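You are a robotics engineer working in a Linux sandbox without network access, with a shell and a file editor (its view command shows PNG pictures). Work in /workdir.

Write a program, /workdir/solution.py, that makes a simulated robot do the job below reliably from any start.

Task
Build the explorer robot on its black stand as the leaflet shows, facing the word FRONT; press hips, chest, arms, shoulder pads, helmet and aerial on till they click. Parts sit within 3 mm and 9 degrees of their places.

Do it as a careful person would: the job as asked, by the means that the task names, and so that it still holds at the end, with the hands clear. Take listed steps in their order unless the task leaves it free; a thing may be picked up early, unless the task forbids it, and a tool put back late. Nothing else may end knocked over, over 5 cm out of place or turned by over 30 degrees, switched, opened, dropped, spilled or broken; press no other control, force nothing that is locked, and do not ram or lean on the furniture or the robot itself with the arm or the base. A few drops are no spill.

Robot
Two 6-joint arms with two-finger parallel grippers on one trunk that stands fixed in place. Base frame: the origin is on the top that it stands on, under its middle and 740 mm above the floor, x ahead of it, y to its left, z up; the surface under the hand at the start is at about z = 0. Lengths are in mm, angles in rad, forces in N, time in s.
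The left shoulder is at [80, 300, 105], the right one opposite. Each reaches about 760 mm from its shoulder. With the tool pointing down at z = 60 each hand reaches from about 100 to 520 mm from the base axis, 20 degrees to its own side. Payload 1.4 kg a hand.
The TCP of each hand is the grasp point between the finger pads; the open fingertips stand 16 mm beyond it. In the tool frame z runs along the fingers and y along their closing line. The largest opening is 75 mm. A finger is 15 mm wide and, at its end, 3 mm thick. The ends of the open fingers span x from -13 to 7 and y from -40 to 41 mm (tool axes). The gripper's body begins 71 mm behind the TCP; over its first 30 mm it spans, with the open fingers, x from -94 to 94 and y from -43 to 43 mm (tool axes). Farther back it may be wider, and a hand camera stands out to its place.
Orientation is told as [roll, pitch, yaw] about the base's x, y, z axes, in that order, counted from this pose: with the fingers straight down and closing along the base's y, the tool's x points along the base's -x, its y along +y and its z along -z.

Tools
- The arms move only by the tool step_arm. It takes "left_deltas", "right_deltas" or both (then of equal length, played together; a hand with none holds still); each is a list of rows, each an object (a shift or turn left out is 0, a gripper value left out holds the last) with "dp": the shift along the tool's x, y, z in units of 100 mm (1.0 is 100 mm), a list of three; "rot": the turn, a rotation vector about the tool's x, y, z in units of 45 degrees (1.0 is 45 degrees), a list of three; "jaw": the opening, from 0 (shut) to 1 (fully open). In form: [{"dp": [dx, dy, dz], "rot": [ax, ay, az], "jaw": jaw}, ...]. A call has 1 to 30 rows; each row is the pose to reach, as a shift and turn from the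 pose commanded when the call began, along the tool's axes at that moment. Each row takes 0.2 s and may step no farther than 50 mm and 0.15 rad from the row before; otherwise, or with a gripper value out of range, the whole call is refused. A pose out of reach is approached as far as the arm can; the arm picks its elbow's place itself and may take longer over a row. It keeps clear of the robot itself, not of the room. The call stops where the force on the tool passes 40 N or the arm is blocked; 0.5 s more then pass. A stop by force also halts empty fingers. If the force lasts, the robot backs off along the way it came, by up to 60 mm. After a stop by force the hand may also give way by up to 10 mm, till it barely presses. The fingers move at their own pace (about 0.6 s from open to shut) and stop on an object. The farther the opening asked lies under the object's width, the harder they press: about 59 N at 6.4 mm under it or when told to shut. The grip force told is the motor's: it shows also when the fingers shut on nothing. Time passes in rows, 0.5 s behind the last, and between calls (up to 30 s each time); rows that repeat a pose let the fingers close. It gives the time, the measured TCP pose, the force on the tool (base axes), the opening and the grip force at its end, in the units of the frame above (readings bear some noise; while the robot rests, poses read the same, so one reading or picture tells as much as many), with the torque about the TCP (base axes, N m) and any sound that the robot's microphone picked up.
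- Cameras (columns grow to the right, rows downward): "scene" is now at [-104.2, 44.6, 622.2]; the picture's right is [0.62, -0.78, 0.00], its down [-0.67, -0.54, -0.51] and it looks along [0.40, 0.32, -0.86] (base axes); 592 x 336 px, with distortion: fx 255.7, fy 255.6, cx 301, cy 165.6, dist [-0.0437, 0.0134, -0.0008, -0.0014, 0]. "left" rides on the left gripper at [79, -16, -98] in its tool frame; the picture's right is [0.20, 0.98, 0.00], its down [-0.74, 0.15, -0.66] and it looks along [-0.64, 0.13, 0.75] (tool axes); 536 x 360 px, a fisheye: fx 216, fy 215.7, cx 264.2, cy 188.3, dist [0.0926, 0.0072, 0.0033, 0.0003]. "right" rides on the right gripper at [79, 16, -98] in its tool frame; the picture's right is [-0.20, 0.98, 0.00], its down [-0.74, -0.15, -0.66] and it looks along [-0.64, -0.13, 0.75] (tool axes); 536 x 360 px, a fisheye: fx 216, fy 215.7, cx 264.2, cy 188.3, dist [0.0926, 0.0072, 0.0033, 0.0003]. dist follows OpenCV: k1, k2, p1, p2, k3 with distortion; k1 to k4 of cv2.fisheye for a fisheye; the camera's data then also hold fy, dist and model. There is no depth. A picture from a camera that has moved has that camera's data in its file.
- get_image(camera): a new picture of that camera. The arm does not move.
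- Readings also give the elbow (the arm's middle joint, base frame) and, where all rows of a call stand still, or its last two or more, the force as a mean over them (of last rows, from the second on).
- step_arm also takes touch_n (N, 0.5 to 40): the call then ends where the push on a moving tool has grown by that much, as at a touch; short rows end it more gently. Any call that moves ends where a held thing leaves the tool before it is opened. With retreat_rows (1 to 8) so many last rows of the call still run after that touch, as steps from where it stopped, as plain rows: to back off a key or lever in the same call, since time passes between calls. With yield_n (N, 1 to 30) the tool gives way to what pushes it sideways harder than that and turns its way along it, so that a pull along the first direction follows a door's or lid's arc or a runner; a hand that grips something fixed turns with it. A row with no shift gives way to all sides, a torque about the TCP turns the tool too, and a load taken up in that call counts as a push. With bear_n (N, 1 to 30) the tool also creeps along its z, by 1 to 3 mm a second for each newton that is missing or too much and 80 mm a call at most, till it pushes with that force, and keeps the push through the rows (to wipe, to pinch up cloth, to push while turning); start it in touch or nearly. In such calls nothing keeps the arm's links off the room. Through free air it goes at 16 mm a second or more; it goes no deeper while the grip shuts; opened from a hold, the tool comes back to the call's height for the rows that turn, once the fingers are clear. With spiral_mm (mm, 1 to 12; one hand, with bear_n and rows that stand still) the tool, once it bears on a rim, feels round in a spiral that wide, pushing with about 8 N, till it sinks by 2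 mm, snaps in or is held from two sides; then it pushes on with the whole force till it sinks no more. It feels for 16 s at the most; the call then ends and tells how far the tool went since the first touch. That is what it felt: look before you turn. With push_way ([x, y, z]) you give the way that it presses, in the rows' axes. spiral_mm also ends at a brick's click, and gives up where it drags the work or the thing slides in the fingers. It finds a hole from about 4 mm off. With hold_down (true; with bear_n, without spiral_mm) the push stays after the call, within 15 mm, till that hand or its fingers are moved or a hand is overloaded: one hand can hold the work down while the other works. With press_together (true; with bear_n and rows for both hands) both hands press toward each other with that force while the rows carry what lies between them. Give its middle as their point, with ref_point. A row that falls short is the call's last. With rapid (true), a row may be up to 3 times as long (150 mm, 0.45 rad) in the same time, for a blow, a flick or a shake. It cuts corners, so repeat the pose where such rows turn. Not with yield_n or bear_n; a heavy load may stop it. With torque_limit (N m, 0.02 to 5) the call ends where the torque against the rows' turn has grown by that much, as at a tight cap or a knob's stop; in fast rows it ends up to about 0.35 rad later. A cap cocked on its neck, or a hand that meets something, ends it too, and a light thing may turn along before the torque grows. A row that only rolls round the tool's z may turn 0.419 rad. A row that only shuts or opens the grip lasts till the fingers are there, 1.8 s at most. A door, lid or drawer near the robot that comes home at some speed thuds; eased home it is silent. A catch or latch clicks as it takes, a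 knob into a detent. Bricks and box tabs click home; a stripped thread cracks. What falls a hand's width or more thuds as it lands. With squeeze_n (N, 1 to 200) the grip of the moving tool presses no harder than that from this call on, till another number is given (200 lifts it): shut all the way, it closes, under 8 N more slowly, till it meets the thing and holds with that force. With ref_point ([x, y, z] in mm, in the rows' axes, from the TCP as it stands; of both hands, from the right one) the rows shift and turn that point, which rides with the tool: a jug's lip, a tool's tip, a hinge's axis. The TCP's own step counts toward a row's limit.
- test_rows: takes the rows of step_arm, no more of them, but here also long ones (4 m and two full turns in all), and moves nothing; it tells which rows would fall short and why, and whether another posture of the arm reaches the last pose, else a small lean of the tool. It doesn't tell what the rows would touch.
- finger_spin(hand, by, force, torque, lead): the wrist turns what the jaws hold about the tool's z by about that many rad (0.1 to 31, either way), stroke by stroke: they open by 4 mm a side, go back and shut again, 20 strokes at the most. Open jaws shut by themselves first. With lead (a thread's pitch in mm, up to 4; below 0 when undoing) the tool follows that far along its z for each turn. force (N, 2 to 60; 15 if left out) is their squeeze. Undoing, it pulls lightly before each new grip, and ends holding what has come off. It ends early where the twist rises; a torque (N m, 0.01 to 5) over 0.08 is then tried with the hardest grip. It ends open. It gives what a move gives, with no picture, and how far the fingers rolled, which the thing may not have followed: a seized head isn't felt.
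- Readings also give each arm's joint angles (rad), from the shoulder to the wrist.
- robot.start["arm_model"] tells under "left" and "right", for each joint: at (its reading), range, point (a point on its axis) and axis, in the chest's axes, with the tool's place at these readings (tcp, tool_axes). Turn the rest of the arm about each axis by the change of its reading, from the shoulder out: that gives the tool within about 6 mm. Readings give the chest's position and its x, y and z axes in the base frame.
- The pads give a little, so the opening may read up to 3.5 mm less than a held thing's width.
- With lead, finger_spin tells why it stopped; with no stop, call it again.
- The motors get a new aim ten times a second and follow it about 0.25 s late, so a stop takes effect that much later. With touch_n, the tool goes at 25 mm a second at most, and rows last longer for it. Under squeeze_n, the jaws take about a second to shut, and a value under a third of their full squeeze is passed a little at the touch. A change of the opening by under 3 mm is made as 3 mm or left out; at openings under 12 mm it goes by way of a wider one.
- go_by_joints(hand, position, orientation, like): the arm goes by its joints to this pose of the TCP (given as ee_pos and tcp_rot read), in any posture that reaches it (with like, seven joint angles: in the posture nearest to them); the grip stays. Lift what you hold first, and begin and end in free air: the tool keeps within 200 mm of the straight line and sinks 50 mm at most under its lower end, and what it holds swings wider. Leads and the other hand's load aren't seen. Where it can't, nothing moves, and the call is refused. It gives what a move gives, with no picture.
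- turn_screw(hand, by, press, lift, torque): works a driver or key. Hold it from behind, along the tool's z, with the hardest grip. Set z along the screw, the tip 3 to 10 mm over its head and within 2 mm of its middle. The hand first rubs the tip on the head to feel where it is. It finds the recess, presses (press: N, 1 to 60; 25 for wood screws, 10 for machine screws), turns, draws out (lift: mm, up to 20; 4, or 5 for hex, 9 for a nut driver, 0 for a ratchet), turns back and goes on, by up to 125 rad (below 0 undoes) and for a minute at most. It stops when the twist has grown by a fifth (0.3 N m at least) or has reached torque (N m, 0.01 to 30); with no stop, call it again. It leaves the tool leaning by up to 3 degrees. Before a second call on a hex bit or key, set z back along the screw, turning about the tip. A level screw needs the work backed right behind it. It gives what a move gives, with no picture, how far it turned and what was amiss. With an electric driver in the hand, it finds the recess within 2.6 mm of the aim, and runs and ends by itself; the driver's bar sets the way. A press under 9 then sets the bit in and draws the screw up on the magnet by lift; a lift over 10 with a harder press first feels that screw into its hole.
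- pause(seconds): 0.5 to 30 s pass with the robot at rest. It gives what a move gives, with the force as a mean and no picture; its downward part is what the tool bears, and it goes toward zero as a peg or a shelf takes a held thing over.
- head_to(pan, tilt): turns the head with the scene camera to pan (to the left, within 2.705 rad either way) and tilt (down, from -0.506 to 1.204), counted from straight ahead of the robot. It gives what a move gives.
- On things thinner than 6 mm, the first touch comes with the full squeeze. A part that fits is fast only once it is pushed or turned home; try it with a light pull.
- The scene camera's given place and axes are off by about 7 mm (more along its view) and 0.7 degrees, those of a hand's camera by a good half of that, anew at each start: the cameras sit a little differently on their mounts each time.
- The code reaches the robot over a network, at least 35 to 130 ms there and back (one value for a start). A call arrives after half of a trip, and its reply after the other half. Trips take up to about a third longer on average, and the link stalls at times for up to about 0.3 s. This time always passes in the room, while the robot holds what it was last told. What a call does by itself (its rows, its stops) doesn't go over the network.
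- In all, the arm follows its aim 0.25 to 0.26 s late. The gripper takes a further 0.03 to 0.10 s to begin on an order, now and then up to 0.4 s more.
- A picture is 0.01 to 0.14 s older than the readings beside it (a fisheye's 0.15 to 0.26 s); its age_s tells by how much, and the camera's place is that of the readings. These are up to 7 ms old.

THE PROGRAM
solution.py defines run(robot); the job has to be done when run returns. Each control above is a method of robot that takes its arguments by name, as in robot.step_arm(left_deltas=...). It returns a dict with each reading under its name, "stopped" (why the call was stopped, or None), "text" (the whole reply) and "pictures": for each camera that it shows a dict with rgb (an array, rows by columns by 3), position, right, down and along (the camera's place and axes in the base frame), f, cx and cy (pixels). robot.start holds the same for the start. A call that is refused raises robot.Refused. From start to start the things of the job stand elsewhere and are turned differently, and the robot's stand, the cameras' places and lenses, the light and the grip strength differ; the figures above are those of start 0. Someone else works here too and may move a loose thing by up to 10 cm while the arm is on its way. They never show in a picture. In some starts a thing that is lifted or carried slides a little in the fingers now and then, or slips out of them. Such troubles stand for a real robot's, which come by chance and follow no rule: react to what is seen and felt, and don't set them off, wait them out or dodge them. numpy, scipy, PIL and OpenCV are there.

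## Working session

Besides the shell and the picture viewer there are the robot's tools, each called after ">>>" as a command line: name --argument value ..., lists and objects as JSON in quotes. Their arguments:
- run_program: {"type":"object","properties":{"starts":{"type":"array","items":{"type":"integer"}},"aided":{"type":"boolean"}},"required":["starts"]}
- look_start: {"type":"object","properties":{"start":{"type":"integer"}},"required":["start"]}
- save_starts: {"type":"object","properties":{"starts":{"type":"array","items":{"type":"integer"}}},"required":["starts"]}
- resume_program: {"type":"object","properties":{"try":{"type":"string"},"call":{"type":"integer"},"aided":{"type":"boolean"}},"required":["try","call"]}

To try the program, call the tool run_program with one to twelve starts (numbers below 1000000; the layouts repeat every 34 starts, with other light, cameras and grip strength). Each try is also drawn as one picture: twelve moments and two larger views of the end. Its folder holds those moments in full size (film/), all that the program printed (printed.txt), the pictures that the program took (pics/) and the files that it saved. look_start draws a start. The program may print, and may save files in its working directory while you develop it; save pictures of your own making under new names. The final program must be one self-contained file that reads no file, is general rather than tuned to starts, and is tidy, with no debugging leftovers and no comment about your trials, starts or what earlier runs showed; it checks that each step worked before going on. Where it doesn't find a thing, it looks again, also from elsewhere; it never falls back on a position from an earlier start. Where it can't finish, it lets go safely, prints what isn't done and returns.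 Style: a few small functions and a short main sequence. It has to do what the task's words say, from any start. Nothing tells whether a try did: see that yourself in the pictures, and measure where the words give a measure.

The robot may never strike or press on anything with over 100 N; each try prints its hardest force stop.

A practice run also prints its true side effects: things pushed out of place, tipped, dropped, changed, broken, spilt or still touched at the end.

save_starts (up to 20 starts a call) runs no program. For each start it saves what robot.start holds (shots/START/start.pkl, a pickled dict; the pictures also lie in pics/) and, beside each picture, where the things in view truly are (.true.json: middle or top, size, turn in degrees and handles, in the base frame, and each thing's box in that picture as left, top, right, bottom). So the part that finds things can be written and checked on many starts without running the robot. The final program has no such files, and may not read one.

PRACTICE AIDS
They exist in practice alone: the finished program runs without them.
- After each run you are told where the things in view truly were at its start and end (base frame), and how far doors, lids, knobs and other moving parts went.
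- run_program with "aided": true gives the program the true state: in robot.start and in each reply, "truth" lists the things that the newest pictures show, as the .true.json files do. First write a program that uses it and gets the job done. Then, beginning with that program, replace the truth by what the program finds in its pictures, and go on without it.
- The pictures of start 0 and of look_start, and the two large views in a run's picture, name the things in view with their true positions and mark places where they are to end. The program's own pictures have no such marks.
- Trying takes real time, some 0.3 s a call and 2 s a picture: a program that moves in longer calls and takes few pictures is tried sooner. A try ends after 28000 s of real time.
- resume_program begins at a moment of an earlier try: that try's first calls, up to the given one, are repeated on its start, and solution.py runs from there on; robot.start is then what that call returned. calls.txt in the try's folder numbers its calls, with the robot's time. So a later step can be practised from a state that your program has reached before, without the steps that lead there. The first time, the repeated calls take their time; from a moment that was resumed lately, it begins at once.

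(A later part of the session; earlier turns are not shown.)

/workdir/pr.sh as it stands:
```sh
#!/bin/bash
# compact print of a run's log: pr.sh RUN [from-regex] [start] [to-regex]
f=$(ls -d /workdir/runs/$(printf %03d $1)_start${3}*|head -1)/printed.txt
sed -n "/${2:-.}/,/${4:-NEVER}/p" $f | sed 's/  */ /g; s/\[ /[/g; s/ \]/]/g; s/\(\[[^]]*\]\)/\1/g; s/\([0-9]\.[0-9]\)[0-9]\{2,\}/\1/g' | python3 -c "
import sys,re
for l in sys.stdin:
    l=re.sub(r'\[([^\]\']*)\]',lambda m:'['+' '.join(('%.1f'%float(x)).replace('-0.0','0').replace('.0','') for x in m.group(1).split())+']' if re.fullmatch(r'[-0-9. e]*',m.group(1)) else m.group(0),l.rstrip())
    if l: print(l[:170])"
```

View /workdir/v/a.png

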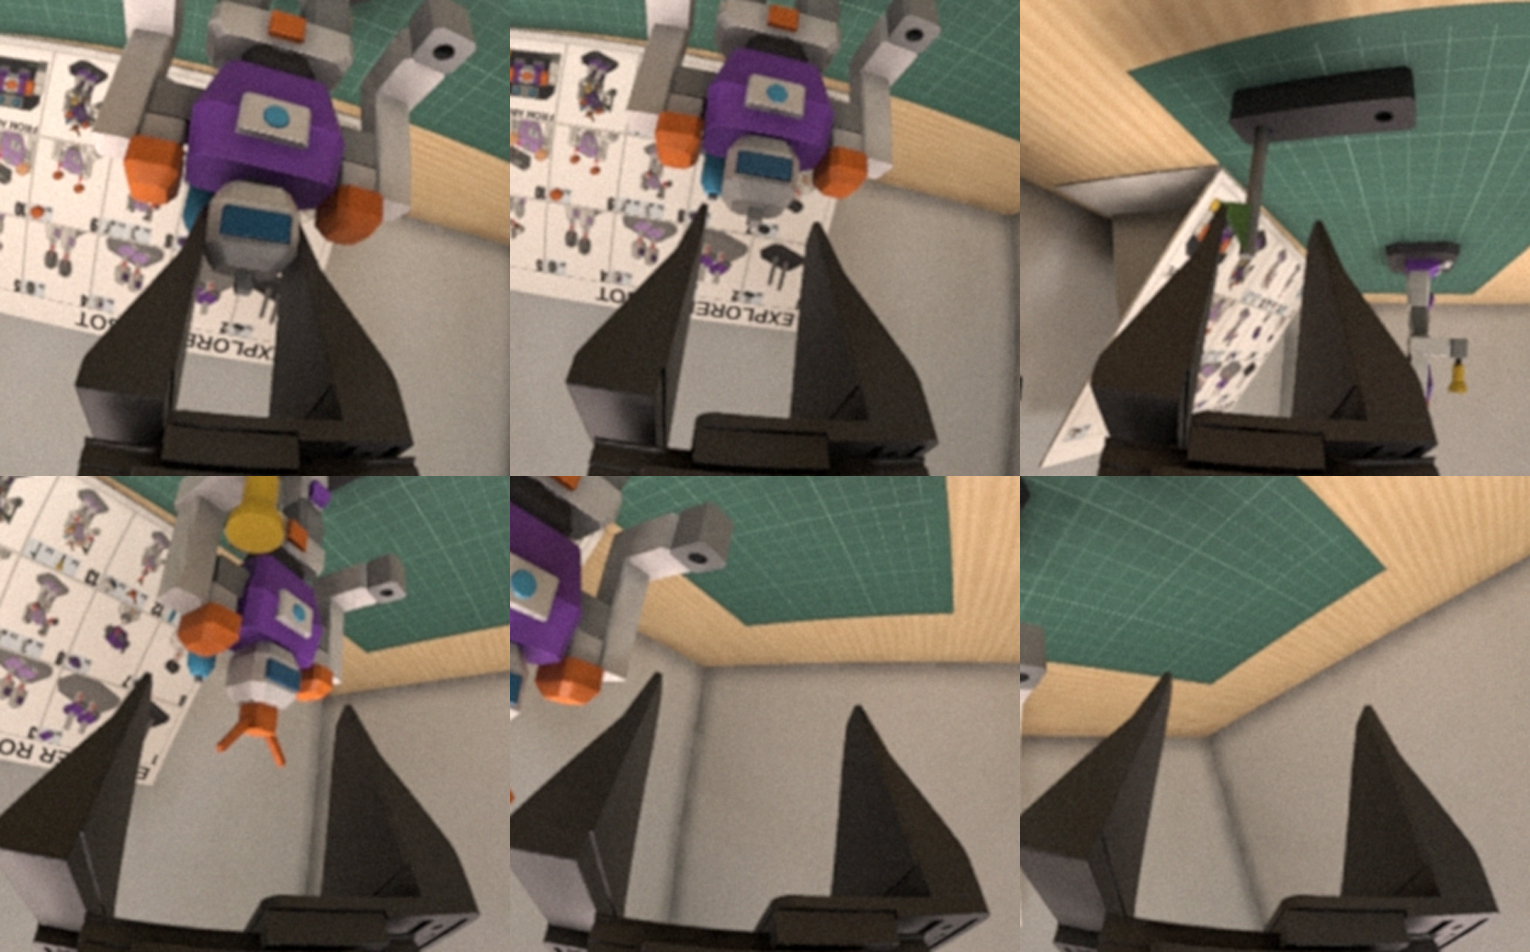

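```bash
cd /workdir && ./pr.sh 53 "^9 right" 16 "^10 " | grep -v "^ [HS] " | head -36; ./pr.sh 53 "^13 back" 16 "^15 " | grep -v "^ [HS] "; ./pr.sh 53 "^17 aer" 18 "^18 " | grep -v "^ [HS] "
```

```text
9 right arm (call 235) wall 399 cpu 89
 plan 5.2 w 18 lean 60.0
 other rest 0.14 0.14 [0 0 1]
 seen right arm 0.14 [2 2.8 0 0 0 5.7]
step 10: a straight move is out of reach
found 23 missing [] []
 plan 8.8 w 18 lean 60.0
 other rest 0.14 0.14 [0 0 1]
 seen right arm 0.14 [-0.3 1.3 0 0 0 3.1]
 gripped -0.7 share 0.24 in hand [3.3 0.4 7.9 -2.3 0.5 -0.5]
 other rest 0.09 0.1 [0 0 1]
 seen right arm 0.09 [3.3 1 0 0 0 2.4]
found 23 missing [] [('aerial', 767.0, 393.0, [-0.0, -0.0, 1.0])]
 crept [-1.2 -1.4 0.3]
 pinch aerial 5.58 tilt 0.64 tip z 14.19 3.7 3.6 by 112.0 miss [1.2 -0.1 5.9]
 carried 3.4 15.6 [2.6 -2.7 4]
found 23 missing [] [('aerial', 665.0, 423.0, [-0.0, 0.0, 1.0])]
 plan 7.9 w 16 lean 44.0
 other rest 0.12 0.12 [0 0 1]
 seen aerial 0.12 [0 1.4 0 0 0 -0.6]
 gripped -1.0 share 0.13 in hand [-1.6 -0.3 4.6 -0.2 -0.1 -0.8]
 seen aerial 0.23 [1.6 -0.9 0 0 0 -0.9]
 plan 5.2 w 18 lean 40.0
 other rest 0.15 0.15 [0 0 1]
 seen right arm 0.15 [-3 -2.5 0 0 0 -4.3]
 gripped -0.8 share 0.22 in hand [-1.6 0.8 1.6 0.6 -0.1 0.6]
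 engaged [-2.1 -0.5 -5.7] [-2.5 -1 -8] [-1.4 -0.1 1.6]
 down [-0.6 -0.8 1] [2.5 -1.5 1.9] rot [-0.5 0.4 0.3]
 mounted 0.16 [0 0 1.3 0 0 -2.8]
 poke 1.71 -0.72 [-0.9 -0.1 5]
 poke [-0.2 0.1 2.5]
 press 19 [1.4 4.9 16.8] 3 0
10 left arm (call 345) wall 539 cpu 120
13 backpack (call 467) wall 728 cpu 149
 plan 5.6 w 59 lean 28.0
 seen backpack 0.28 [-0.1 -0.2 0 0 0 0.6]
 gripped -0.8 share 0.39 in hand [0.7 -0.2 1 0.1 -0.1 0]
step 14: stopped in row 19 (left hand): the held thing left the tool; the commanded pose is now the measured one
found 23 missing [] [('backpack', 412.0, 26.0, [-0.0, -0.0, 1.0])]
 plan 9.2 w 59 lean 28.0
 seen backpack 0.26 [-0.8 0.4 0 0 0 -0.1]
 gripped -0.8 share 0.23 in hand [-1.7 -0.3 -0.6 0.1 -0.3 0.6]
 engaged [0.6 -0.2 -6.3] [0.9 -0.4 -10.8] [-1.1 -0.3 1.6]
 down [0 -1.5 2.2] [0.8 0.3 0] rot [-0.3 -0.2 0.2]
 mounted 0.38 [0 0 -0.7 0 0 1.1]
14 tank (call 521) wall 819 cpu 172
 plan 2.2 w 16 lean 36.0
 seen tank 0.25 [-0.4 0.1 0 0 0 -13.1]
 gripped -1.3 share 0.26 in hand [0.5 -0.3 1.4 -1.9 0.1 -2.9]
 SLID 0.16 0.24 69.8 74.2 [3.1 -3.3 -1.4 -5.7 -4.9 -0.1]
 WHOLE 0.35 53.0 [-0.2 0.1 -0.4]
step 15: a straight move is out of reach
found 23 missing [] []
 plan 3.1 w 16 lean 36.0
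 seen tank 0.21 [0.1 -0.2 0 0 0 10.8]
 gripped -1.3 share 0.24 in hand [0 -0.4 0.1 -0.1 -0.1 -0.6]
 WHOLE 0.36 40.6 [-0.1 0 -0.1]
 engaged [-0.7 0.5 -8.8] [-0.1 0.5 -15.8] [-1.2 0.2 -0.2]
 WHOLE 0.2 17.0 [0 0 -0.2]
 down [0 -1.3 -0.1] [0.6 -0.8 1.5] rot [-0.2 0 0.4]
 mounted 0.3 [0 0.5 -0.2 -0.3 0 -1.6]
15 tank (call 584) wall 938 cpu 201
17 aerial (call 492) wall 819 cpu 153
 plan 9.4 w 16 lean 44.0
 seen aerial 0.29 [1 -0.7 0 0 0 0.6]
 gripped -0.7 share 0.25 in hand [-0.6 -0.1 2.8 -0.7 0.4 -1]
step 18: stopped in row 9 (left hand): the held thing left the tool; the commanded pose is now the measured one
found 23 missing [] [('aerial', 513.0, 545.0, [0.1, 1.0, 0.0])]
found 23 missing [] [('aerial', 513.0, 545.0, [0.0, 1.0, 0.0])]
 crept [1.5 -0.2 0]
 pinch aerial 10.94 tilt 0.13 tip z 10.53 17.0 16.8 by 126.0 miss [1.7 0.3 0.7]
 carried 15.8 12.0 [0.5 -0.2 1.3]
found 23 missing [] [('aerial', 394.0, 502.0, [-0.0, 1.0, 0.0])]
 plan 35.7 w 47.8 lean 41.25
 seen aerial 0.24 [0.2 -0.1 -0.1 -0.2 0.1 -0.5]
step 18: the grip on the aerial is wrong
found 23 missing [] []
 plan 35.6 w 47.8 lean -42.19
 seen aerial 0.26 [-0.3 -0.5 0.1 0.1 0.3 -1.9]
step 18: the grip on the aerial is wrong
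found 23 missing [] []
 plan 27.7 w 47.8 lean -14.59
 seen aerial 0.24 [0.1 -0.1 0 -0.5 0.1 0.3]
 gripped -1.5 share 0.32 in hand [0.8 0.3 0.3 0.4 -0.4 0.4]
 WHOLE 0.1 151.6 [0.1 0.1 -1.6]
 engaged [-1.5 5 -1.8] [-1.8 6.3 -2.3] [0.1 -1.5 2.1]
 engaged [-2.5 4.6 -2.1] [-2.9 5.8 -1.9] [-0.8 -0.1 0.6]
 WHOLE 0.02 142.5 [0 0 0]
 engaged [-1.4 4.2 -6] [-1.2 4.1 -7.6] [0.3 -0.8 0.1]
 WHOLE 0.07 119.9 [0 0 0.1]
 down [-1.5 0.9 1.8] [3 -1.2 1] rot [0.3 0.4 -0.2]
 press 19 [2.6 -1.4 16.2] 8 0
 mounted 0.41 [0.5 0.7 -1.5 -0.3 0.2 -2.3]
18 lantern (call 655) wall 1104 cpu 226
```

```bash
cd /workdir; wc -l kin.py cam.py calib.py shapes.py fit.py parts.py scene.py arm.py plan.py bench.py planner.py job.py devrun.py build.py devsol.py
```

```text
   141 kin.py
   109 cam.py
    89 calib.py
   111 shapes.py
   113 fit.py
   128 parts.py
   201 scene.py
   219 arm.py
   114 plan.py
   157 bench.py
   219 planner.py
   454 job.py
    66 devrun.py
    18 build.py
     3 devsol.py
  2142 total
```

```bash
cd /workdir; cat bench.py
```

```text
from plan import *

def note(*words):
    print(*[np.round(w, 2) if isinstance(w, (float, np.ndarray)) else w for w in words])

def about_base(azimuth, radius, z, pitch, twist=0, roll=0):
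    return pose(tool(azimuth, pitch, roll) @ rz(np.radians(twist)), rz(np.radians(azimuth)) @ [radius, 0, 0] + [60, 300, z])

# Tool poses about the arm's base from which its camera sees the whole work area.
SURVEY = np.array([(8, 290, 185, 14, 0, 0), (-12, 250, 185, 12, 10, 0), (-38, 240, 185, 12, -10, 8), (-62, 300, 170, 10, 15, -8),
                   (-72, 190, 140, 0, 0, 0), (-45, 140, 130, 0, -20, 0), (-5, 150, 135, 0, -30, 10), (28, 250, 180, 12, -25, 0),
                   (34, 400, 180, 20, -30, -10), (22, 480, 195, 34, 0, 0), (6, 440, 200, 30, 15, 8), (-20, 360, 205, 22, 45, 0)])

class Seat:
    """A part's place on the thing that takes it."""

    def __init__(self, kind, support, offset, entry, click, facing):
        self.kind, self.support, self.offset, self.entry, self.click, self.facing = kind, support, offset, entry, click, facing

    def at(self, height=0.0):
        """The part's pose so high above its place; within the play of its peg it faces as the stand does."""
        T = self.support.pose @ pose(p=self.offset)
        return lifted(T @ pose(rz(np.clip(difference(self.facing.pose, T)[5], -.07, .07))), height)

    def height_of(self, thing):
        """How high above this place a thing is that has started on its peg or in its hole; else None."""
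        x, y, z = apply(inv(self.at()) @ thing.pose, self.kind.mouth) - self.kind.mouth
        return z if thing.kind is self.kind and thing.upright and np.hypot(x, y) < 5 and -15 < z < self.entry - 3 else None

class Bench:
    """What stands where, and the arm's ways between it."""

    def __init__(self, robot):
        self.arm, self.dice = Arm(robot), np.random.default_rng(0)
        self.things, self.built, self.held, self.in_hand, self.stale = [], [], None, None, False

    def all(self, kind):
        return [t for t in self.things if t.kind is kind]

    def loose(self):
        return [t for t in self.things if t.kind.grips and t not in self.built and t is not self.held]

    def on_table(self, thing):
        return apply(thing.pose, thing.shape.points)[:, 2].min() < 2.5

    def seat(self):
        """The place of the next part, or of the last when all are on."""
        kind, support, *fit = STEPS[min(len(self.built), len(STEPS) - 1)]
        stand = self.all(STAND)[0]
        return Seat(kind, stand if support is None else self.built[support], *fit, stand)

    def obstacles(self, *but):
        things = [(t.shape, t.pose) for t in self.things if t not in but and t is not self.held]
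        return things + [(BODY, self.arm.cal.trunk())]

    def near(self, thing, pics):
        return in_the_way(self.obstacles(thing), thing.shape, thing.pose, pics)

    def way(self, T, opening=None):
        """Corners of a free way to a tool pose, or None."""
        arm, load = self.arm, self.held and (self.held.shape, self.in_hand)
        arm.fix = np.eye(4)
        return route(arm, arm.joints(T), max(arm.width, opening or 0), self.obstacles(), load) if margin(arm.joints(T)) > 0 else None

    def travel(self, T, opening=None):
        arm, way = self.arm, self.way(T, opening)
        if way is None:
            raise Trouble("no free way")
        path = []
        for a, b in zip([arm.q] + way, way):
            n = int(np.abs(b - a) @ SWEEP / 45) + 1
            path += [a + (b - a) * k / n for k in range(1, n + 1)]
        arm.follow(path, opening)
        if arm.strays():
            note("  STRAYS", arm.q - arm.aim)
            arm.take_over()
            arm.follow(way[-1:])

    def look(self):
        """A picture; where it shows bare table in a thing's place, the bench is marked for a new survey."""
        pic = self.arm.look()
        for thing in self.loose():
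            uv, _, _, area = pixels_over(pic, thing.shape, thing.pose, 200)
            if len(uv) * area > 200 and np.median(likeness(sample(pic.tints, uv)[:, None], np.array([MAT, WOOD]), 1).max(1)) > .6:
                note("  gone?", thing.kind.name, len(uv) * area)
                self.stale = True
        return pic

    def first_survey(self):
        """Takes the right hand out of the way, calibrates the left arm on the mat, and finds the things."""
        arm, pics = self.arm, []
        arm.robot.step_arm(right_deltas=[{"dp": [0, -.45 * k, 0]} for k in (1, 2, 3)])
        arm.follow([raised(arm.q, height) for height in (140, 160, 180)], rest=0)
        for k, place in enumerate(SURVEY):
            with suppress(Trouble):
                arm.follow([ik(about_base(*place))], (50, 25, 8, 35, 75)[k % 5])
                pics.append(arm.snap())
        self.take_stock(arm.calibrate(pics), False)

    def survey(self, pics):
        """Looks over the work area again, from other places than before, adding to these pictures."""
        arm = self.arm
        nearer = lambda place: np.linalg.norm(about_base(*place)[:3, 3] - arm.tool()[:3, 3])
        for place in np.roll(SURVEY, -np.argmin([nearer(place) for place in SURVEY]), 0):
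            for _ in range(12):
                T = arm.cal.trunk() @ about_base(*place + self.dice.uniform(-1, 1, 6) * [10, 50, 25, 8, 25, 10])
                q = arm.joints(T)
                if margin(q) > .05 and clearance(arm, q, OPEN, self.obstacles(), far=31) > 30:
                    with suppress(Trouble):
                        self.travel(T, self.dice.choice([5, 40, OPEN]))
                        pics.append(arm.look())
                    break
        self.take_stock(pics, True)

    def take_stock(self, pics, fallen, doubted=()):
        """Keeps the things that the pictures still show in their places (all but the doubted, if some are), and looks for the others."""
        if not pics:
            raise Trouble("there is no free place to look from")
        self.stale, was, stood = False, self.things, [t.pose for t in self.all(STAND)]
        self.things = list(self.built)
        scene = Scene(pics, self.obstacles())
        for thing in was:
            if thing not in self.built and thing not in doubted and (doubted or thing.kind is LEAFLET or scene.confirms(thing, was)):
                self.things.append(scene.add(thing))
        self.things += [] if self.all(STAND) else scene.find([STAND], 80, 6) or [t for t in was if t.kind is STAND]
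        if not self.all(STAND):
            return
        stand, seat = self.all(STAND)[0], self.seat()
        if stood:
            self.carry_along(stand, stood[0])
        self.things += [] if self.all(LEAFLET) else scene.find_leaflet(stand)
        if fallen and not doubted and seat.kind in self.missing():
            self.things += scene.find_among(seat.kind, [seat.at(height) for height in np.arange(0, seat.entry, 3)])
        self.things += scene.find([kind for kind in self.missing() if kind not in (LEAFLET, FLAG, LANTERN)], fallen=fallen)
        for rack, kind in itertools.product(self.all(RACK), [kind for kind in (FLAG, LANTERN) if kind in self.missing()]):
            self.things += scene.find_among(kind, [rack.pose @ pose(rz(yaw), (0, y, RACK_FLOOR)) for y in (-32, 32)
                                                   for yaw in np.radians(np.arange(0, 360 / kind.turns, 15))])
        if fallen:
            self.things += scene.find([kind for kind in self.missing() if kind.grips], 16, 12, True)
        for thing in self.loose():
            if thing.upright and thing not in was:
                period = 2 * np.pi / thing.kind.turns
                thing.pose = thing.pose @ pose(rz(period * np.rint(difference(stand.pose, thing.pose)[5] / period)))
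        note("found", len(self.things), "missing", [kind.name for kind in self.missing()], [(t.kind.name, *t.pose[:2, 3].round().tolist(), t.pose[2, :3].round(1).tolist()) for t in self.things if fallen and t not in was])

    def carry_along(self, stand, stood):
        """If the stand has been moved from where it stood, what is built on it has gone with it."""
        stand.pose = stand.pose @ pose(rz(np.pi * (stand.pose[:3, 0] @ stood[:3, 0] < 0)))
        if np.linalg.norm(difference(stand.pose, stood) * [1, 1, 1, 50, 50, 50]) > 5:
            for thing in self.built:
                thing.pose = stand.pose @ inv(stood) @ thing.pose

    def missing(self):
        kinds = [STAND, LEAFLET, RACK] + [step[0] for step in STEPS]
        for thing in self.things:
            kinds.remove(thing.kind)
        return kinds
```

```bash
cd /workdir; cat job.py
```

```text
from planner import *

class Handler(Planner):
    """Picking parts up, putting them down, and bringing them within easy reach."""

    def measure(self, thing, span=6):
        """Fits a thing that stands about where it is thought to, or has tipped over there, in a new picture; tells if it is there."""
        pic, was = self.look(), thing.pose
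        others = self.near(thing, [pic])
        views = [View(pic, others)]
        quality = settle_any_way(thing, views, others, span)
        if quality < .16 and self.on_table(thing):
            twin, better = match([thing.kind], thing.middle, views, others, 12, True)
            note("  other rest", quality, better, twin and twin.pose[2, :3])
            if better > max(1.6 * quality, .12):
                thing.pose, quality = twin.pose, better
        note("  seen", thing.kind.name, quality, difference(thing.pose, was) * [1, 1, 1, 57, 57, 57])
        if thing.kind.round:
            thing.pose = thing.pose @ pose(rz(rotvec(inv(thing.pose) @ was)[2]))
        thing.pose = thing.pose if quality > .025 else was
        return quality > .025

    def approach(self, thing, planner):
        """Brings the open hand before a thing and measures it from there, till the plan holds for where it truly is."""
        for _ in range(3):
            plan, was = planner(), thing.pose
            if not plan:
                raise Trouble(f"there is no way to grip the {thing.kind.name}")
            note("  plan", plan.cost, "w", plan.width, "lean", np.degrees(np.arctan2(-plan.before[2, 0], -plan.before[2, 2])))
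            self.doing = [was @ plan.first]
            self.travel(plan.before, plan.opening)
            if not self.measure(thing) or self.stale:
                raise Trouble(f"the {thing.kind.name} or a part near it is not where it was")
            if np.abs(difference(thing.pose, was) / [5, 5, 5, .15, .15, .15]).max() < 1:
                return plan
        raise Trouble(f"the {thing.kind.name} cannot be measured")

    def grip(self, thing, planner):
        arm, plan = self.arm, self.approach(thing, planner)
        self.doing = [thing.pose @ plan.first, plan.goal @ plan.last]
        arm.slide(self.doing[0])
        arm.jaw(plan.width - 7)
        if not arm.holds() or abs(arm.width + 1 - plan.width) > 3.5:
            raise Trouble(f"the grip on the {thing.kind.name} is wrong")
        pic = self.look()
        was, y = thing.pose, unit(pic.tool[:3, 1] * [1, 1, 0])
        info, ahead = thing.freedom.copy(), np.cross(y, Z)
        info[:3, :3] += 8 * np.outer(ahead, ahead)
        thing.pose = pose(p=y * ((pic.tool - was @ plan.first)[:3, 3] @ y)) @ was
        thing.pose, share, _ = refine(thing.shape, thing.pose, [pic], info, self.near(thing, [pic]))
        self.held, self.in_hand = thing, inv(pic.tool) @ thing.pose @ plan.first @ inv(plan.last)
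        note("  gripped", arm.width - plan.width, "share", share, "in hand", difference(self.in_hand, inv(plan.last)) * [1, 1, 1, 57, 57, 57])
        return plan

    def lift(self):
        self.arm.rise(45 if self.held.pose[2, 3] > 2 and self.held.upright else 25)

    def fit_held(self, pic, free=True):
        """Measures anew where the held part lies in the hand; while it hangs free, it may have slid down or swung between the fingers.

        How far off it is cannot be seen well, so that stays as it was gripped."""
        shape, T = self.held.shape, pic.tool @ self.in_hand
        self.held.pose, others, hinge = T, self.near(self.held, [pic]), pic.tool[:3, 1]
        grip, ray = inv(self.in_hand)[:3, 3], unit(pic.tool[:3, 3] - pic.pose[:3, 3])
        firm = np.diag([1, 1, 1, 1e5, 1e5, 1e5])
        firm[:3, :3] += 200 * np.outer(ray, ray)
        loose = firm.copy()
        loose[3:, 3:] -= (1e5 - 50) * np.outer(hinge, hinge)
        U, share, count = refine(shape, T, [pic], firm, others, grip)
        if free:
            V = search(shape, T, [pic], np.array([np.r_[np.cross(ray, hinge), 0 * Z], np.r_[0 * Z, hinge]]), (10, .25), others, pic.tool[:3, 3], 12)
            V, better, edges = refine(shape, V, [pic], loose, others, grip)
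            if better > 1.45 * share and edges > 50:
                note("  SLID", share, better, count, edges, difference(V, T) * [1, 1, 1, 57, 57, 57])
                U, share = V, better
        self.held.pose, self.in_hand = U, inv(pic.tool) @ U
        pic.blockers = pic.blockers + [(shape, U)]
        if share < .08 and count > 50 and free:
            raise Trouble(f"the {self.held.kind.name} has shifted in the hand")
        note("  H", share, count)

    def let_go(self, T, opening):
        arm, thing = self.arm, self.held
        thing.pose, self.held = T, None
        arm.send([arm.aim] * 2, opening)
        self.draw_back(thing)

    def draw_back(self, *touched):
        arm = self.arm
        for need in (1.4, 0, -2):
            out = way_out(arm, arm.tool(), arm.width, self.obstacles(*touched * (need < 1)), need)
            if out is not None:
                return arm.slide(out)
        arm.follow(np.linspace(arm.q, way_clear(arm, self.obstacles()), 6)[1:])

    def put_down(self, goal, opening, rest):
        self.arm.slide(lifted(goal, -1.5) @ inv(self.in_hand), 4)
        self.let_go(rest, opening)

    def move(self, thing, goal, rest):
        plan = self.grip(thing, lambda: self.plan_move(thing, goal))
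        self.lift()
        self.travel(lifted(goal, 18) @ inv(self.in_hand))
        self.fit_held(self.look())
        self.put_down(goal, plan.ending, rest)
        if not self.measure(thing):
            raise Trouble(f"the {thing.kind.name} does not stand where it was put")

    def set_aside(self):
        """Puts the held part down wherever that is easiest."""
        thing, G = self.held, inv(self.in_hand)
        places = self.places(thing) or self.places(Thing(thing.kind, pose(rx(1))))
        places = np.reshape([T @ S for T in places for S in thing.kind.spins], (-1, 4, 4))
        costs = comfort(self.arm, places @ G)
        places = [places[k] for k in np.argsort(costs)[:60] if costs[k] < np.inf]
        for spot, lean in itertools.product(self.spots(thing), (30, 45, 15, 60)):
            T = pose(tool(self.bearing(np.array(spot))[0], lean), spot) @ self.in_hand
            places.append(lifted(T, -apply(T, thing.shape.points)[:, 2].min()))
        for place in places:
            access = self.access(thing, place, G, self.arm.width)
            if access and self.way(lifted(place, 18) @ G):
                self.travel(lifted(place, 18) @ G)
                return self.put_down(place, access[1], place)
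        raise Trouble(f"there is no place for the {thing.kind.name}")

    def inspect(self, thing):
        """Finds a thing anew from near by; gives it as it now is."""
        kind, was = thing.kind, set(self.things) - {thing}
        self.take_stock(self.look_at(thing.middle), True, [thing])
        found = [t for t in self.all(kind) if t not in was]
        if not found:
            raise Trouble(f"the {kind.name} is not where it was")
        return found[0]

    def drag(self, thing):
        """Draws a thing nearer by a pinch, and finds it again."""
        arm, thing = self.arm, self.inspect(thing)
        plan = self.pinch(thing, 25)
        if not plan:
            raise Trouble(f"the {thing.kind.name} is out of reach")
        first, last = self.doing = thing.pose @ plan.first, thing.pose @ plan.last
        self.travel(plan.before, plan.opening)
        self.look()
        if self.stale:
            raise Trouble(f"the {thing.kind.name} or a part near it is not where it was")
        arm.creep(first)
        note("  crept", apply(arm.tool(), FINGERTIP) - apply(first, FINGERTIP))
        arm.jaw(0, 5)
        note("  pinch", thing.kind.name, plan.cost, "tilt", first[2, 1], "tip z", apply(first, FINGERTIP)[2], plan.width, arm.width, "by", np.linalg.norm((last - first)[:3, 3]),
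             "miss", apply(arm.tool(), FINGERTIP) - apply(first, FINGERTIP))
        if arm.width > 1.5:
            with suppress(Trouble):
                arm.jaw(0, 15)
                arm.follow([arm.q - [0, .015, 0, 0, 0, 0]])
                arm.slide(lifted(last, 10))
                arm.slide(last)
            note("  carried", arm.width, arm.reply["left_gripper_force"], apply(arm.tool(), FINGERTIP) - apply(last, FINGERTIP))
            thing.pose = arm.tool() @ inv(plan.first)
        else:
            arm.shunned.append(first)
        arm.jaw(plan.opening)
        self.draw_back(thing)
        self.inspect(thing)

    def hidden(self, T, place):
        """The share of a place and its surroundings that the fingers or things hide from the camera of the tool at T."""
        eye = (T @ LENS)[:3, 3]
        rays = place + np.vstack([0 * Z, 18 * np.eye(3), -18 * np.eye(3)]) - eye
        nearest = np.min([shape.cast(U, eye, unit(rays))[0] for shape, U in [(gripper(OPEN), T), *self.obstacles()[:-1]]], 0)
        return np.mean(nearest < np.linalg.norm(place - eye) - 35)

    def look_at(self, place):
        """Two pictures of a place, from the left and from the right."""
        arm, (azimuth, radius), pics = self.arm, self.bearing(place), []
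        for side in (-1, 1):
            poses = [arm.cal.trunk() @ about_base(azimuth + side * shift, max(min(radius, 660) - back, 130), place[2] + up, lean)
                     for shift, back, up, lean in self.dice.uniform((4, 0, 20, 0), (14, 130, 170, 45), (400, 4))]
            poses = [T for T in poses if margin(arm.joints(T)) > .1 and unit(apply(inv(T @ LENS), place))[2] > .85]
            free = (T for T in sorted(poses, key=lambda T: self.hidden(T, place) + np.linalg.norm((T @ LENS)[:3, 3] - place) / 1000)
                    if clearance(arm, arm.joints(T), OPEN, self.obstacles(), far=26) > 25)
            for T in itertools.islice(free, 4):
                if self.way(T, OPEN):
                    self.travel(T, OPEN)
                    pics.append(self.look())
                    break
        return pics

    def fetch(self, thing, limit=120, depth=0):
        """One move that helps to get a thing to a handy place: its own, or that of a part in the way. Tells if there was one."""
        plan = self.way_to(thing)
        blocker = None if plan or depth > 2 else self.blocker(thing)
        if blocker and self.fetch(blocker, depth=depth + 1):
            return True
        plan = plan or self.way_to(thing, 25)
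        if plan and plan.goal is None:
            self.drag(thing)
        elif plan and (plan := self.plan_regrasp(thing, limit)):
            self.move(thing, plan.goal, plan.rest)
        return bool(plan)

    def look_ahead(self):
        """Once the legs are on, fetches the far parts before the growing figure stands in the arm's way."""
        step = len(self.built)
        for kind, *_ in STEPS[step + 1:] if step > 5 else ():
            for _ in range(8):
                far = [t for t in self.loose() if t.kind is kind and self.radius(t) > 470 and (
                    self.turn_of(t) > 9 and (step > 8 or self.way_to(t, 10)) or not self.imagined(step + 1, t, True).way_to(t, 10))]
                if not (far and self.fetch(far[0])):
                    break

class Job(Handler):
    """Mounting the parts, step by step."""
    mended = given_up = 0  # pops that have been seen to, and clicks that would not come

    def level(self, seat):
        """Where the held part's mouth is, from its place on the figure."""
        return apply(inv(seat.at()) @ self.arm.tool() @ self.in_hand, seat.kind.mouth) - seat.kind.mouth

    def sight(self, seat, free=True):
        """Measures the held part and the part that takes it in one picture; where little of that shows, the whole figure."""
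        pic, parts, place = self.look(), [seat.support], seat.support.pose
        self.fit_held(pic, free)
        tie = np.diag([10, 10, 30, 1e7, 1e7, 1e3])
        T, share, count = refine(seat.support.shape, place, [pic], tie, self.near(seat.support, [pic]))
        if share < .12 or count < 80:
            note("  WHOLE", share, count, difference(T, place)[[0, 1, 5]] * [1, 1, 57])
            parts = self.all(STAND) + self.built
            figure = Shape(*[(paint, apply(inv(place) @ t.pose, np.array(points))) for t in parts for paint, points in t.shape.solids])
            T, share, count = refine(figure, search(figure, place, [pic], LEVEL[:2], (5, 5)), [pic], tie)
        if share < .08:
            raise Trouble("the figure is not where it was")
        for part in parts:
            part.pose = moved(part.pose, difference(T, place) @ LEVEL.T @ LEVEL, place[:3, 3])
        note("  S", share, count, difference(T, place)[[0, 1, 5]] * [1, 1, 57], "at", self.level(seat) - [0, 0, seat.entry],
             "rot", rotvec(inv(seat.at()) @ self.arm.tool() @ self.in_hand) * 57)

    def engage(self, seat, ahead, aside):
        """Sets the held part down just short of its place and slides it outward till it drops in. Tells if it did."""
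        arm, kind, entry, out = self.arm, seat.kind, seat.entry, self.arm.outward()
        side, sunk = np.cross(Z, out), lambda: entry - self.level(seat)[2]
        start = lambda: pose(p=(ahead - 3) * out + aside * side) @ seat.at(entry) @ kind.lean
        arm.slide(lifted(start(), 6) @ inv(self.in_hand), 5)
        self.sight(seat)
        point = apply(self.in_hand, kind.mouth)
        landing = apply(start(), kind.mouth) - apply(arm.tool(), point)
        arm.steer(point, landing + np.vstack([np.linspace(3 * Z, -5 * Z, 5), np.linspace(0 * out, 7.5 * out, 13) - 6.5 * Z]))
        first = self.level(seat) - [0, 0, entry]
        arm.steer(point, np.outer(np.sin(np.arange(1, 9) * np.pi / 3), 2 * side) - np.linspace(3 * Z, min(9, entry + 1 - sunk()) * Z, 8))
        note("  engaged", first, self.level(seat) - [0, 0, entry], np.array(arm.reply["left_wrist_force"]))
        if sunk() > 4:
            self.sight(seat, False)
        return sunk() > 4

    def thread(self, seat):
        """Carries the held part to its peg or hole and gets it started there."""
        self.lift()
        self.travel(seat.at(seat.entry + 20) @ seat.kind.lean @ inv(self.in_hand))
        self.sight(seat)
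        for ahead, aside in (0, 0), (0, 0), (0, -1.3), (0, 1.3), (-3, 0), (3, 0), (0, -2.5), (0, 2.5):
            if self.engage(seat, ahead, aside):
                return
            self.arm.rise(seat.entry + 8 - self.level(seat)[2], 4)
        raise Trouble(f"the {seat.kind.name} does not find its place")

    def unclicked(self, steps):
        """How many joints of so many steps are not heard to be home."""
        return max(0, sum(step[-1] for step in STEPS[:steps]) - self.arm.snaps + self.arm.pops)

    def press(self, point, steps):
        """Presses down on a point of the tool, harder and harder, till the joints of so many steps have clicked or one pops.

        A push on a shoulder aims between the legs, also while it eases, so as not to lever the hips off."""
        arm, stand, pops = self.arm, self.all(STAND)[0].pose, self.arm.pops
        aside = apply(inv(stand) @ arm.tool(), point)[0]
        base, way = arm.aim.copy(), .1 * arm.outward() - .4 * np.sign(aside) * (abs(aside) > 20) * stand[:3, 0] - Z
        for force in (12, 19, 24, 28, 32, 37, 42, 45):
            arm.push(base, point, force * way)
            if not self.unclicked(steps) or arm.pops > pops:
                break
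        note("  press", force, np.array(arm.reply["left_wrist_force"]), arm.snaps, arm.pops)
        arm.push(base, point, .3 * force * way)
        arm.send([base] * 2)

    def poke(self, thing):
        """Presses an arm home with a fingertip on either side of its peg; a gripped one would lever the hips off."""
        arm, corner = self.arm, np.array([FINGER[0][2], 0, FINGER[0][0]])
        top = thing.pose @ pose(p=thing.shape.high * Z)
        poses = np.array([top @ pose(tool(heading, lean)) @ pose(p=-corner) for heading in (0, 180) for lean in range(12, 49, 4)])
        costs = comfort(arm, poses) + comfort(arm, lifted(poses, 25))
        costs += [np.inf if clearance(arm, arm.joints(lifted(T, 15)), 16, self.obstacles()) < 1 else 0 for T in poses]
        if costs.min() == np.inf:
            raise Trouble(f"there is no way to press the {thing.kind.name}")
        T = poses[costs.argmin()]
        self.travel(lifted(T, 27), 16)
        self.look()
        arm.slide(lifted(T, 5), 5)
        short = lambda: top[:3, 3] - apply(arm.tool(), corner)
        arm.steer(corner, np.linspace(0, short() + 4 * Z, 4)[1:])
        note("  poke", costs.min(), T[2, 2], apply(inv(top) @ arm.tool(), corner))
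        arm.jaw(10)
        arm.steer(corner, np.linspace(0, short() - Z, 4)[1:])
        note("  poke", apply(inv(top) @ arm.tool(), corner))
        if np.linalg.norm(short()) > 5:
            raise Trouble(f"the fingertips miss the {thing.kind.name}")
        self.press(corner, len(self.built))
        arm.slide(lifted(T, 27))

    def reseat(self, thing):
        """Lifts a part of the figure a little, so that a joint that has popped can catch again, and presses it down."""
        arm, place = self.arm, thing.pose
        try:
            plan = self.grip(thing, lambda: self.choose(thing, thing.pose, lambda G, width: np.hypot(*G[:2, 3]) < 13 and (0, 0), 50))
        finally:
            thing.pose = place
        T = arm.tool()
        for height in (6, 1):
            arm.slide(lifted(T, height), 2)
        self.press(apply(self.in_hand, thing.kind.mouth), len(self.built))
        self.let_go(place, plan.width + 8)

    def secure(self):
        """Sees to the clicks that are still due: after a pop it reseats the trunk, else it presses the last part again."""
        pressed = [thing for thing, step in zip(self.built, STEPS) if step[-1]]
        for _ in range(5):
            if self.unclicked(len(self.built)) <= self.given_up:
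                break
            pops = self.arm.pops
            if pops > self.mended:
                self.reseat([thing for thing in pressed if thing.kind in (HIPS, CHEST, HELMET)][-1])
                self.mended = pops
            elif pressed[-1].kind in (LEFT_ARM, RIGHT_ARM):
                self.poke(pressed[-1])
            else:
                self.reseat(pressed[-1])
        self.given_up, self.mended = self.unclicked(len(self.built)), self.arm.pops

    def mount(self, thing, seat):
        arm, started = self.arm, seat.height_of(thing) is not None
        plan = self.grip(thing, lambda: self.plan_mount(thing, seat))
        if not started:
            self.thread(seat)
        top = min(self.level(seat)[2], seat.entry - 7)
        for height in np.linspace(top, plan.ending, int(abs(top - plan.ending) / 40) + 2)[1:]:
            arm.slide(pose(p=-.8 * arm.outward()) @ seat.at(height) @ inv(self.in_hand), 6)
            note("  down", self.level(seat), np.array(arm.reply["left_wrist_force"]), "rot", rotvec(inv(seat.at()) @ self.arm.tool() @ self.in_hand) * 57)
        if seat.click and thing.kind not in (LEFT_ARM, RIGHT_ARM):
            self.press(apply(self.in_hand, thing.kind.mouth), len(self.built) + 1)
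        self.let_go(seat.at(), plan.width + 8)
        self.check(thing, seat)

    def check(self, thing, seat):
        """Looks whether a part sits in its place; if so, the step is done."""
        pic = self.look()
        others = self.near(thing, [pic])
        T = search(thing.shape, seat.at(), [pic], np.eye(6)[[2]], [12], others, steps=12)
        T, share, _ = refine(thing.shape, T, [pic], np.diag([3, 3, .1, 1e4, 1e4, 30]), others)
        off = difference(T, seat.at())
        note("  mounted", share, off * [1, 1, 1, 57, 57, 57])
        low = off[2] < 2.5 + 2 * (seat.click + self.unclicked(len(self.built)))
        thing.pose = seat.at(0 if low else off[2]) @ pose(rz(off[5] * (not thing.kind.round)))
        if share < .08 or not low:
            raise Trouble(f"the {thing.kind.name} is not home")
        self.built.append(thing)

    def build(self):
        """Mounts the next part, fetching it first if it cannot be mounted from where it is."""
        self.look_ahead()
        for limit in (12, 16, 16, 20, 30, 30, 30, 30):
            seat = self.seat()
            parts = [t for t in self.loose() if t.kind is seat.kind]
            started = [t for t in parts if seat.height_of(t) is not None]
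            options = [(self.plan_mount(t, seat, 30), t) for t in started or parts]
            if not options:
                raise Trouble(f"no {seat.kind.name} is to be seen")
            plan, thing = min(options, key=lambda o: o[0].cost if o[0] else 99 - o[1].upright)
            if plan and (started or plan.cost < limit or not self.fetch(thing, 2 * plan.cost)):
                return self.mount(thing, seat)
            if not plan and (started or not self.fetch(thing)):
                break
        raise Trouble(f"the {seat.kind.name} cannot be brought to its place")

    def free_hand(self):
        """Puts down what the hand holds, and takes the hand away from things."""
        arm, thing = self.arm, self.held
        if thing in self.built:
            return self.let_go(thing.pose, arm.width + 9)
        if thing and arm.holds():
            thing.pose = arm.tool() @ self.in_hand
            if self.seat().height_of(thing) is None:
                if clearance(arm, arm.q, arm.width, self.obstacles(), (thing.shape, self.in_hand), 16) < 15:
                    arm.rise(20)
                return self.set_aside()
            return self.let_go(thing.pose, arm.width + 9)
        if thing:
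            self.things.remove(thing)
            self.held = None
        if clearance(arm, arm.q, arm.width, self.obstacles(), far=16) < 15:
            arm.jaw(max(arm.opening, arm.width + 12))
            self.draw_back(*self.loose())

    def recover(self):
        """Frees the hand and looks at everything anew, the place of the next part too."""
        self.free_hand()
        if not self.all(STAND):
            self.survey([])
        if not self.all(STAND):
            raise Trouble("the stand is not to be seen")
        seat = self.seat()
        self.survey(self.look_at(apply(seat.at(seat.entry / 2), seat.kind.shape.middle)))
        for thing in self.all(seat.kind):
            if thing not in self.built and (seat.height_of(thing) or 9) < 2.5:
                thing.pose = seat.at()
                return self.built.append(thing)

    def complete(self, step):
        """Does one step of the leaflet, trying again after any trouble. Tells whether it is done."""
        self.arm.shunned = []
        for attempt in range(10):
            try:
                self.doing = []
                if attempt or self.stale or self.missing():
                    self.recover()
                if len(self.built) == step:
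                    self.build()
                self.secure()
                return True
            except Exception as trouble:
                print(f"step {step + 1}: {trouble}")
                note(*[] if isinstance(trouble, Trouble) else [__import__("traceback").format_exc()])
                self.arm.shunned += self.doing
        return len(self.built) > step

    def leave(self):
        """Lets go, takes the hand well clear, and tells what is not done."""
        for place in SURVEY[[7, 0, 6]]:
            with suppress(Trouble):
                self.free_hand()
                self.travel(self.arm.cal.trunk() @ about_base(*place), OPEN)
                break
        undone = [step[0].name for step in STEPS[len(self.built):]]
        if undone:
            print("not mounted:", ", ".join(undone))
        elif self.unclicked(len(STEPS)):
            print("not done: a joint has not been heard to click home")
        else:
            print("the explorer robot is built")

def run(robot):
    job = Job(robot)
    job.first_survey()
    for step in range(len(STEPS)):
        if not job.complete(step):
            break
    job.leave()
```

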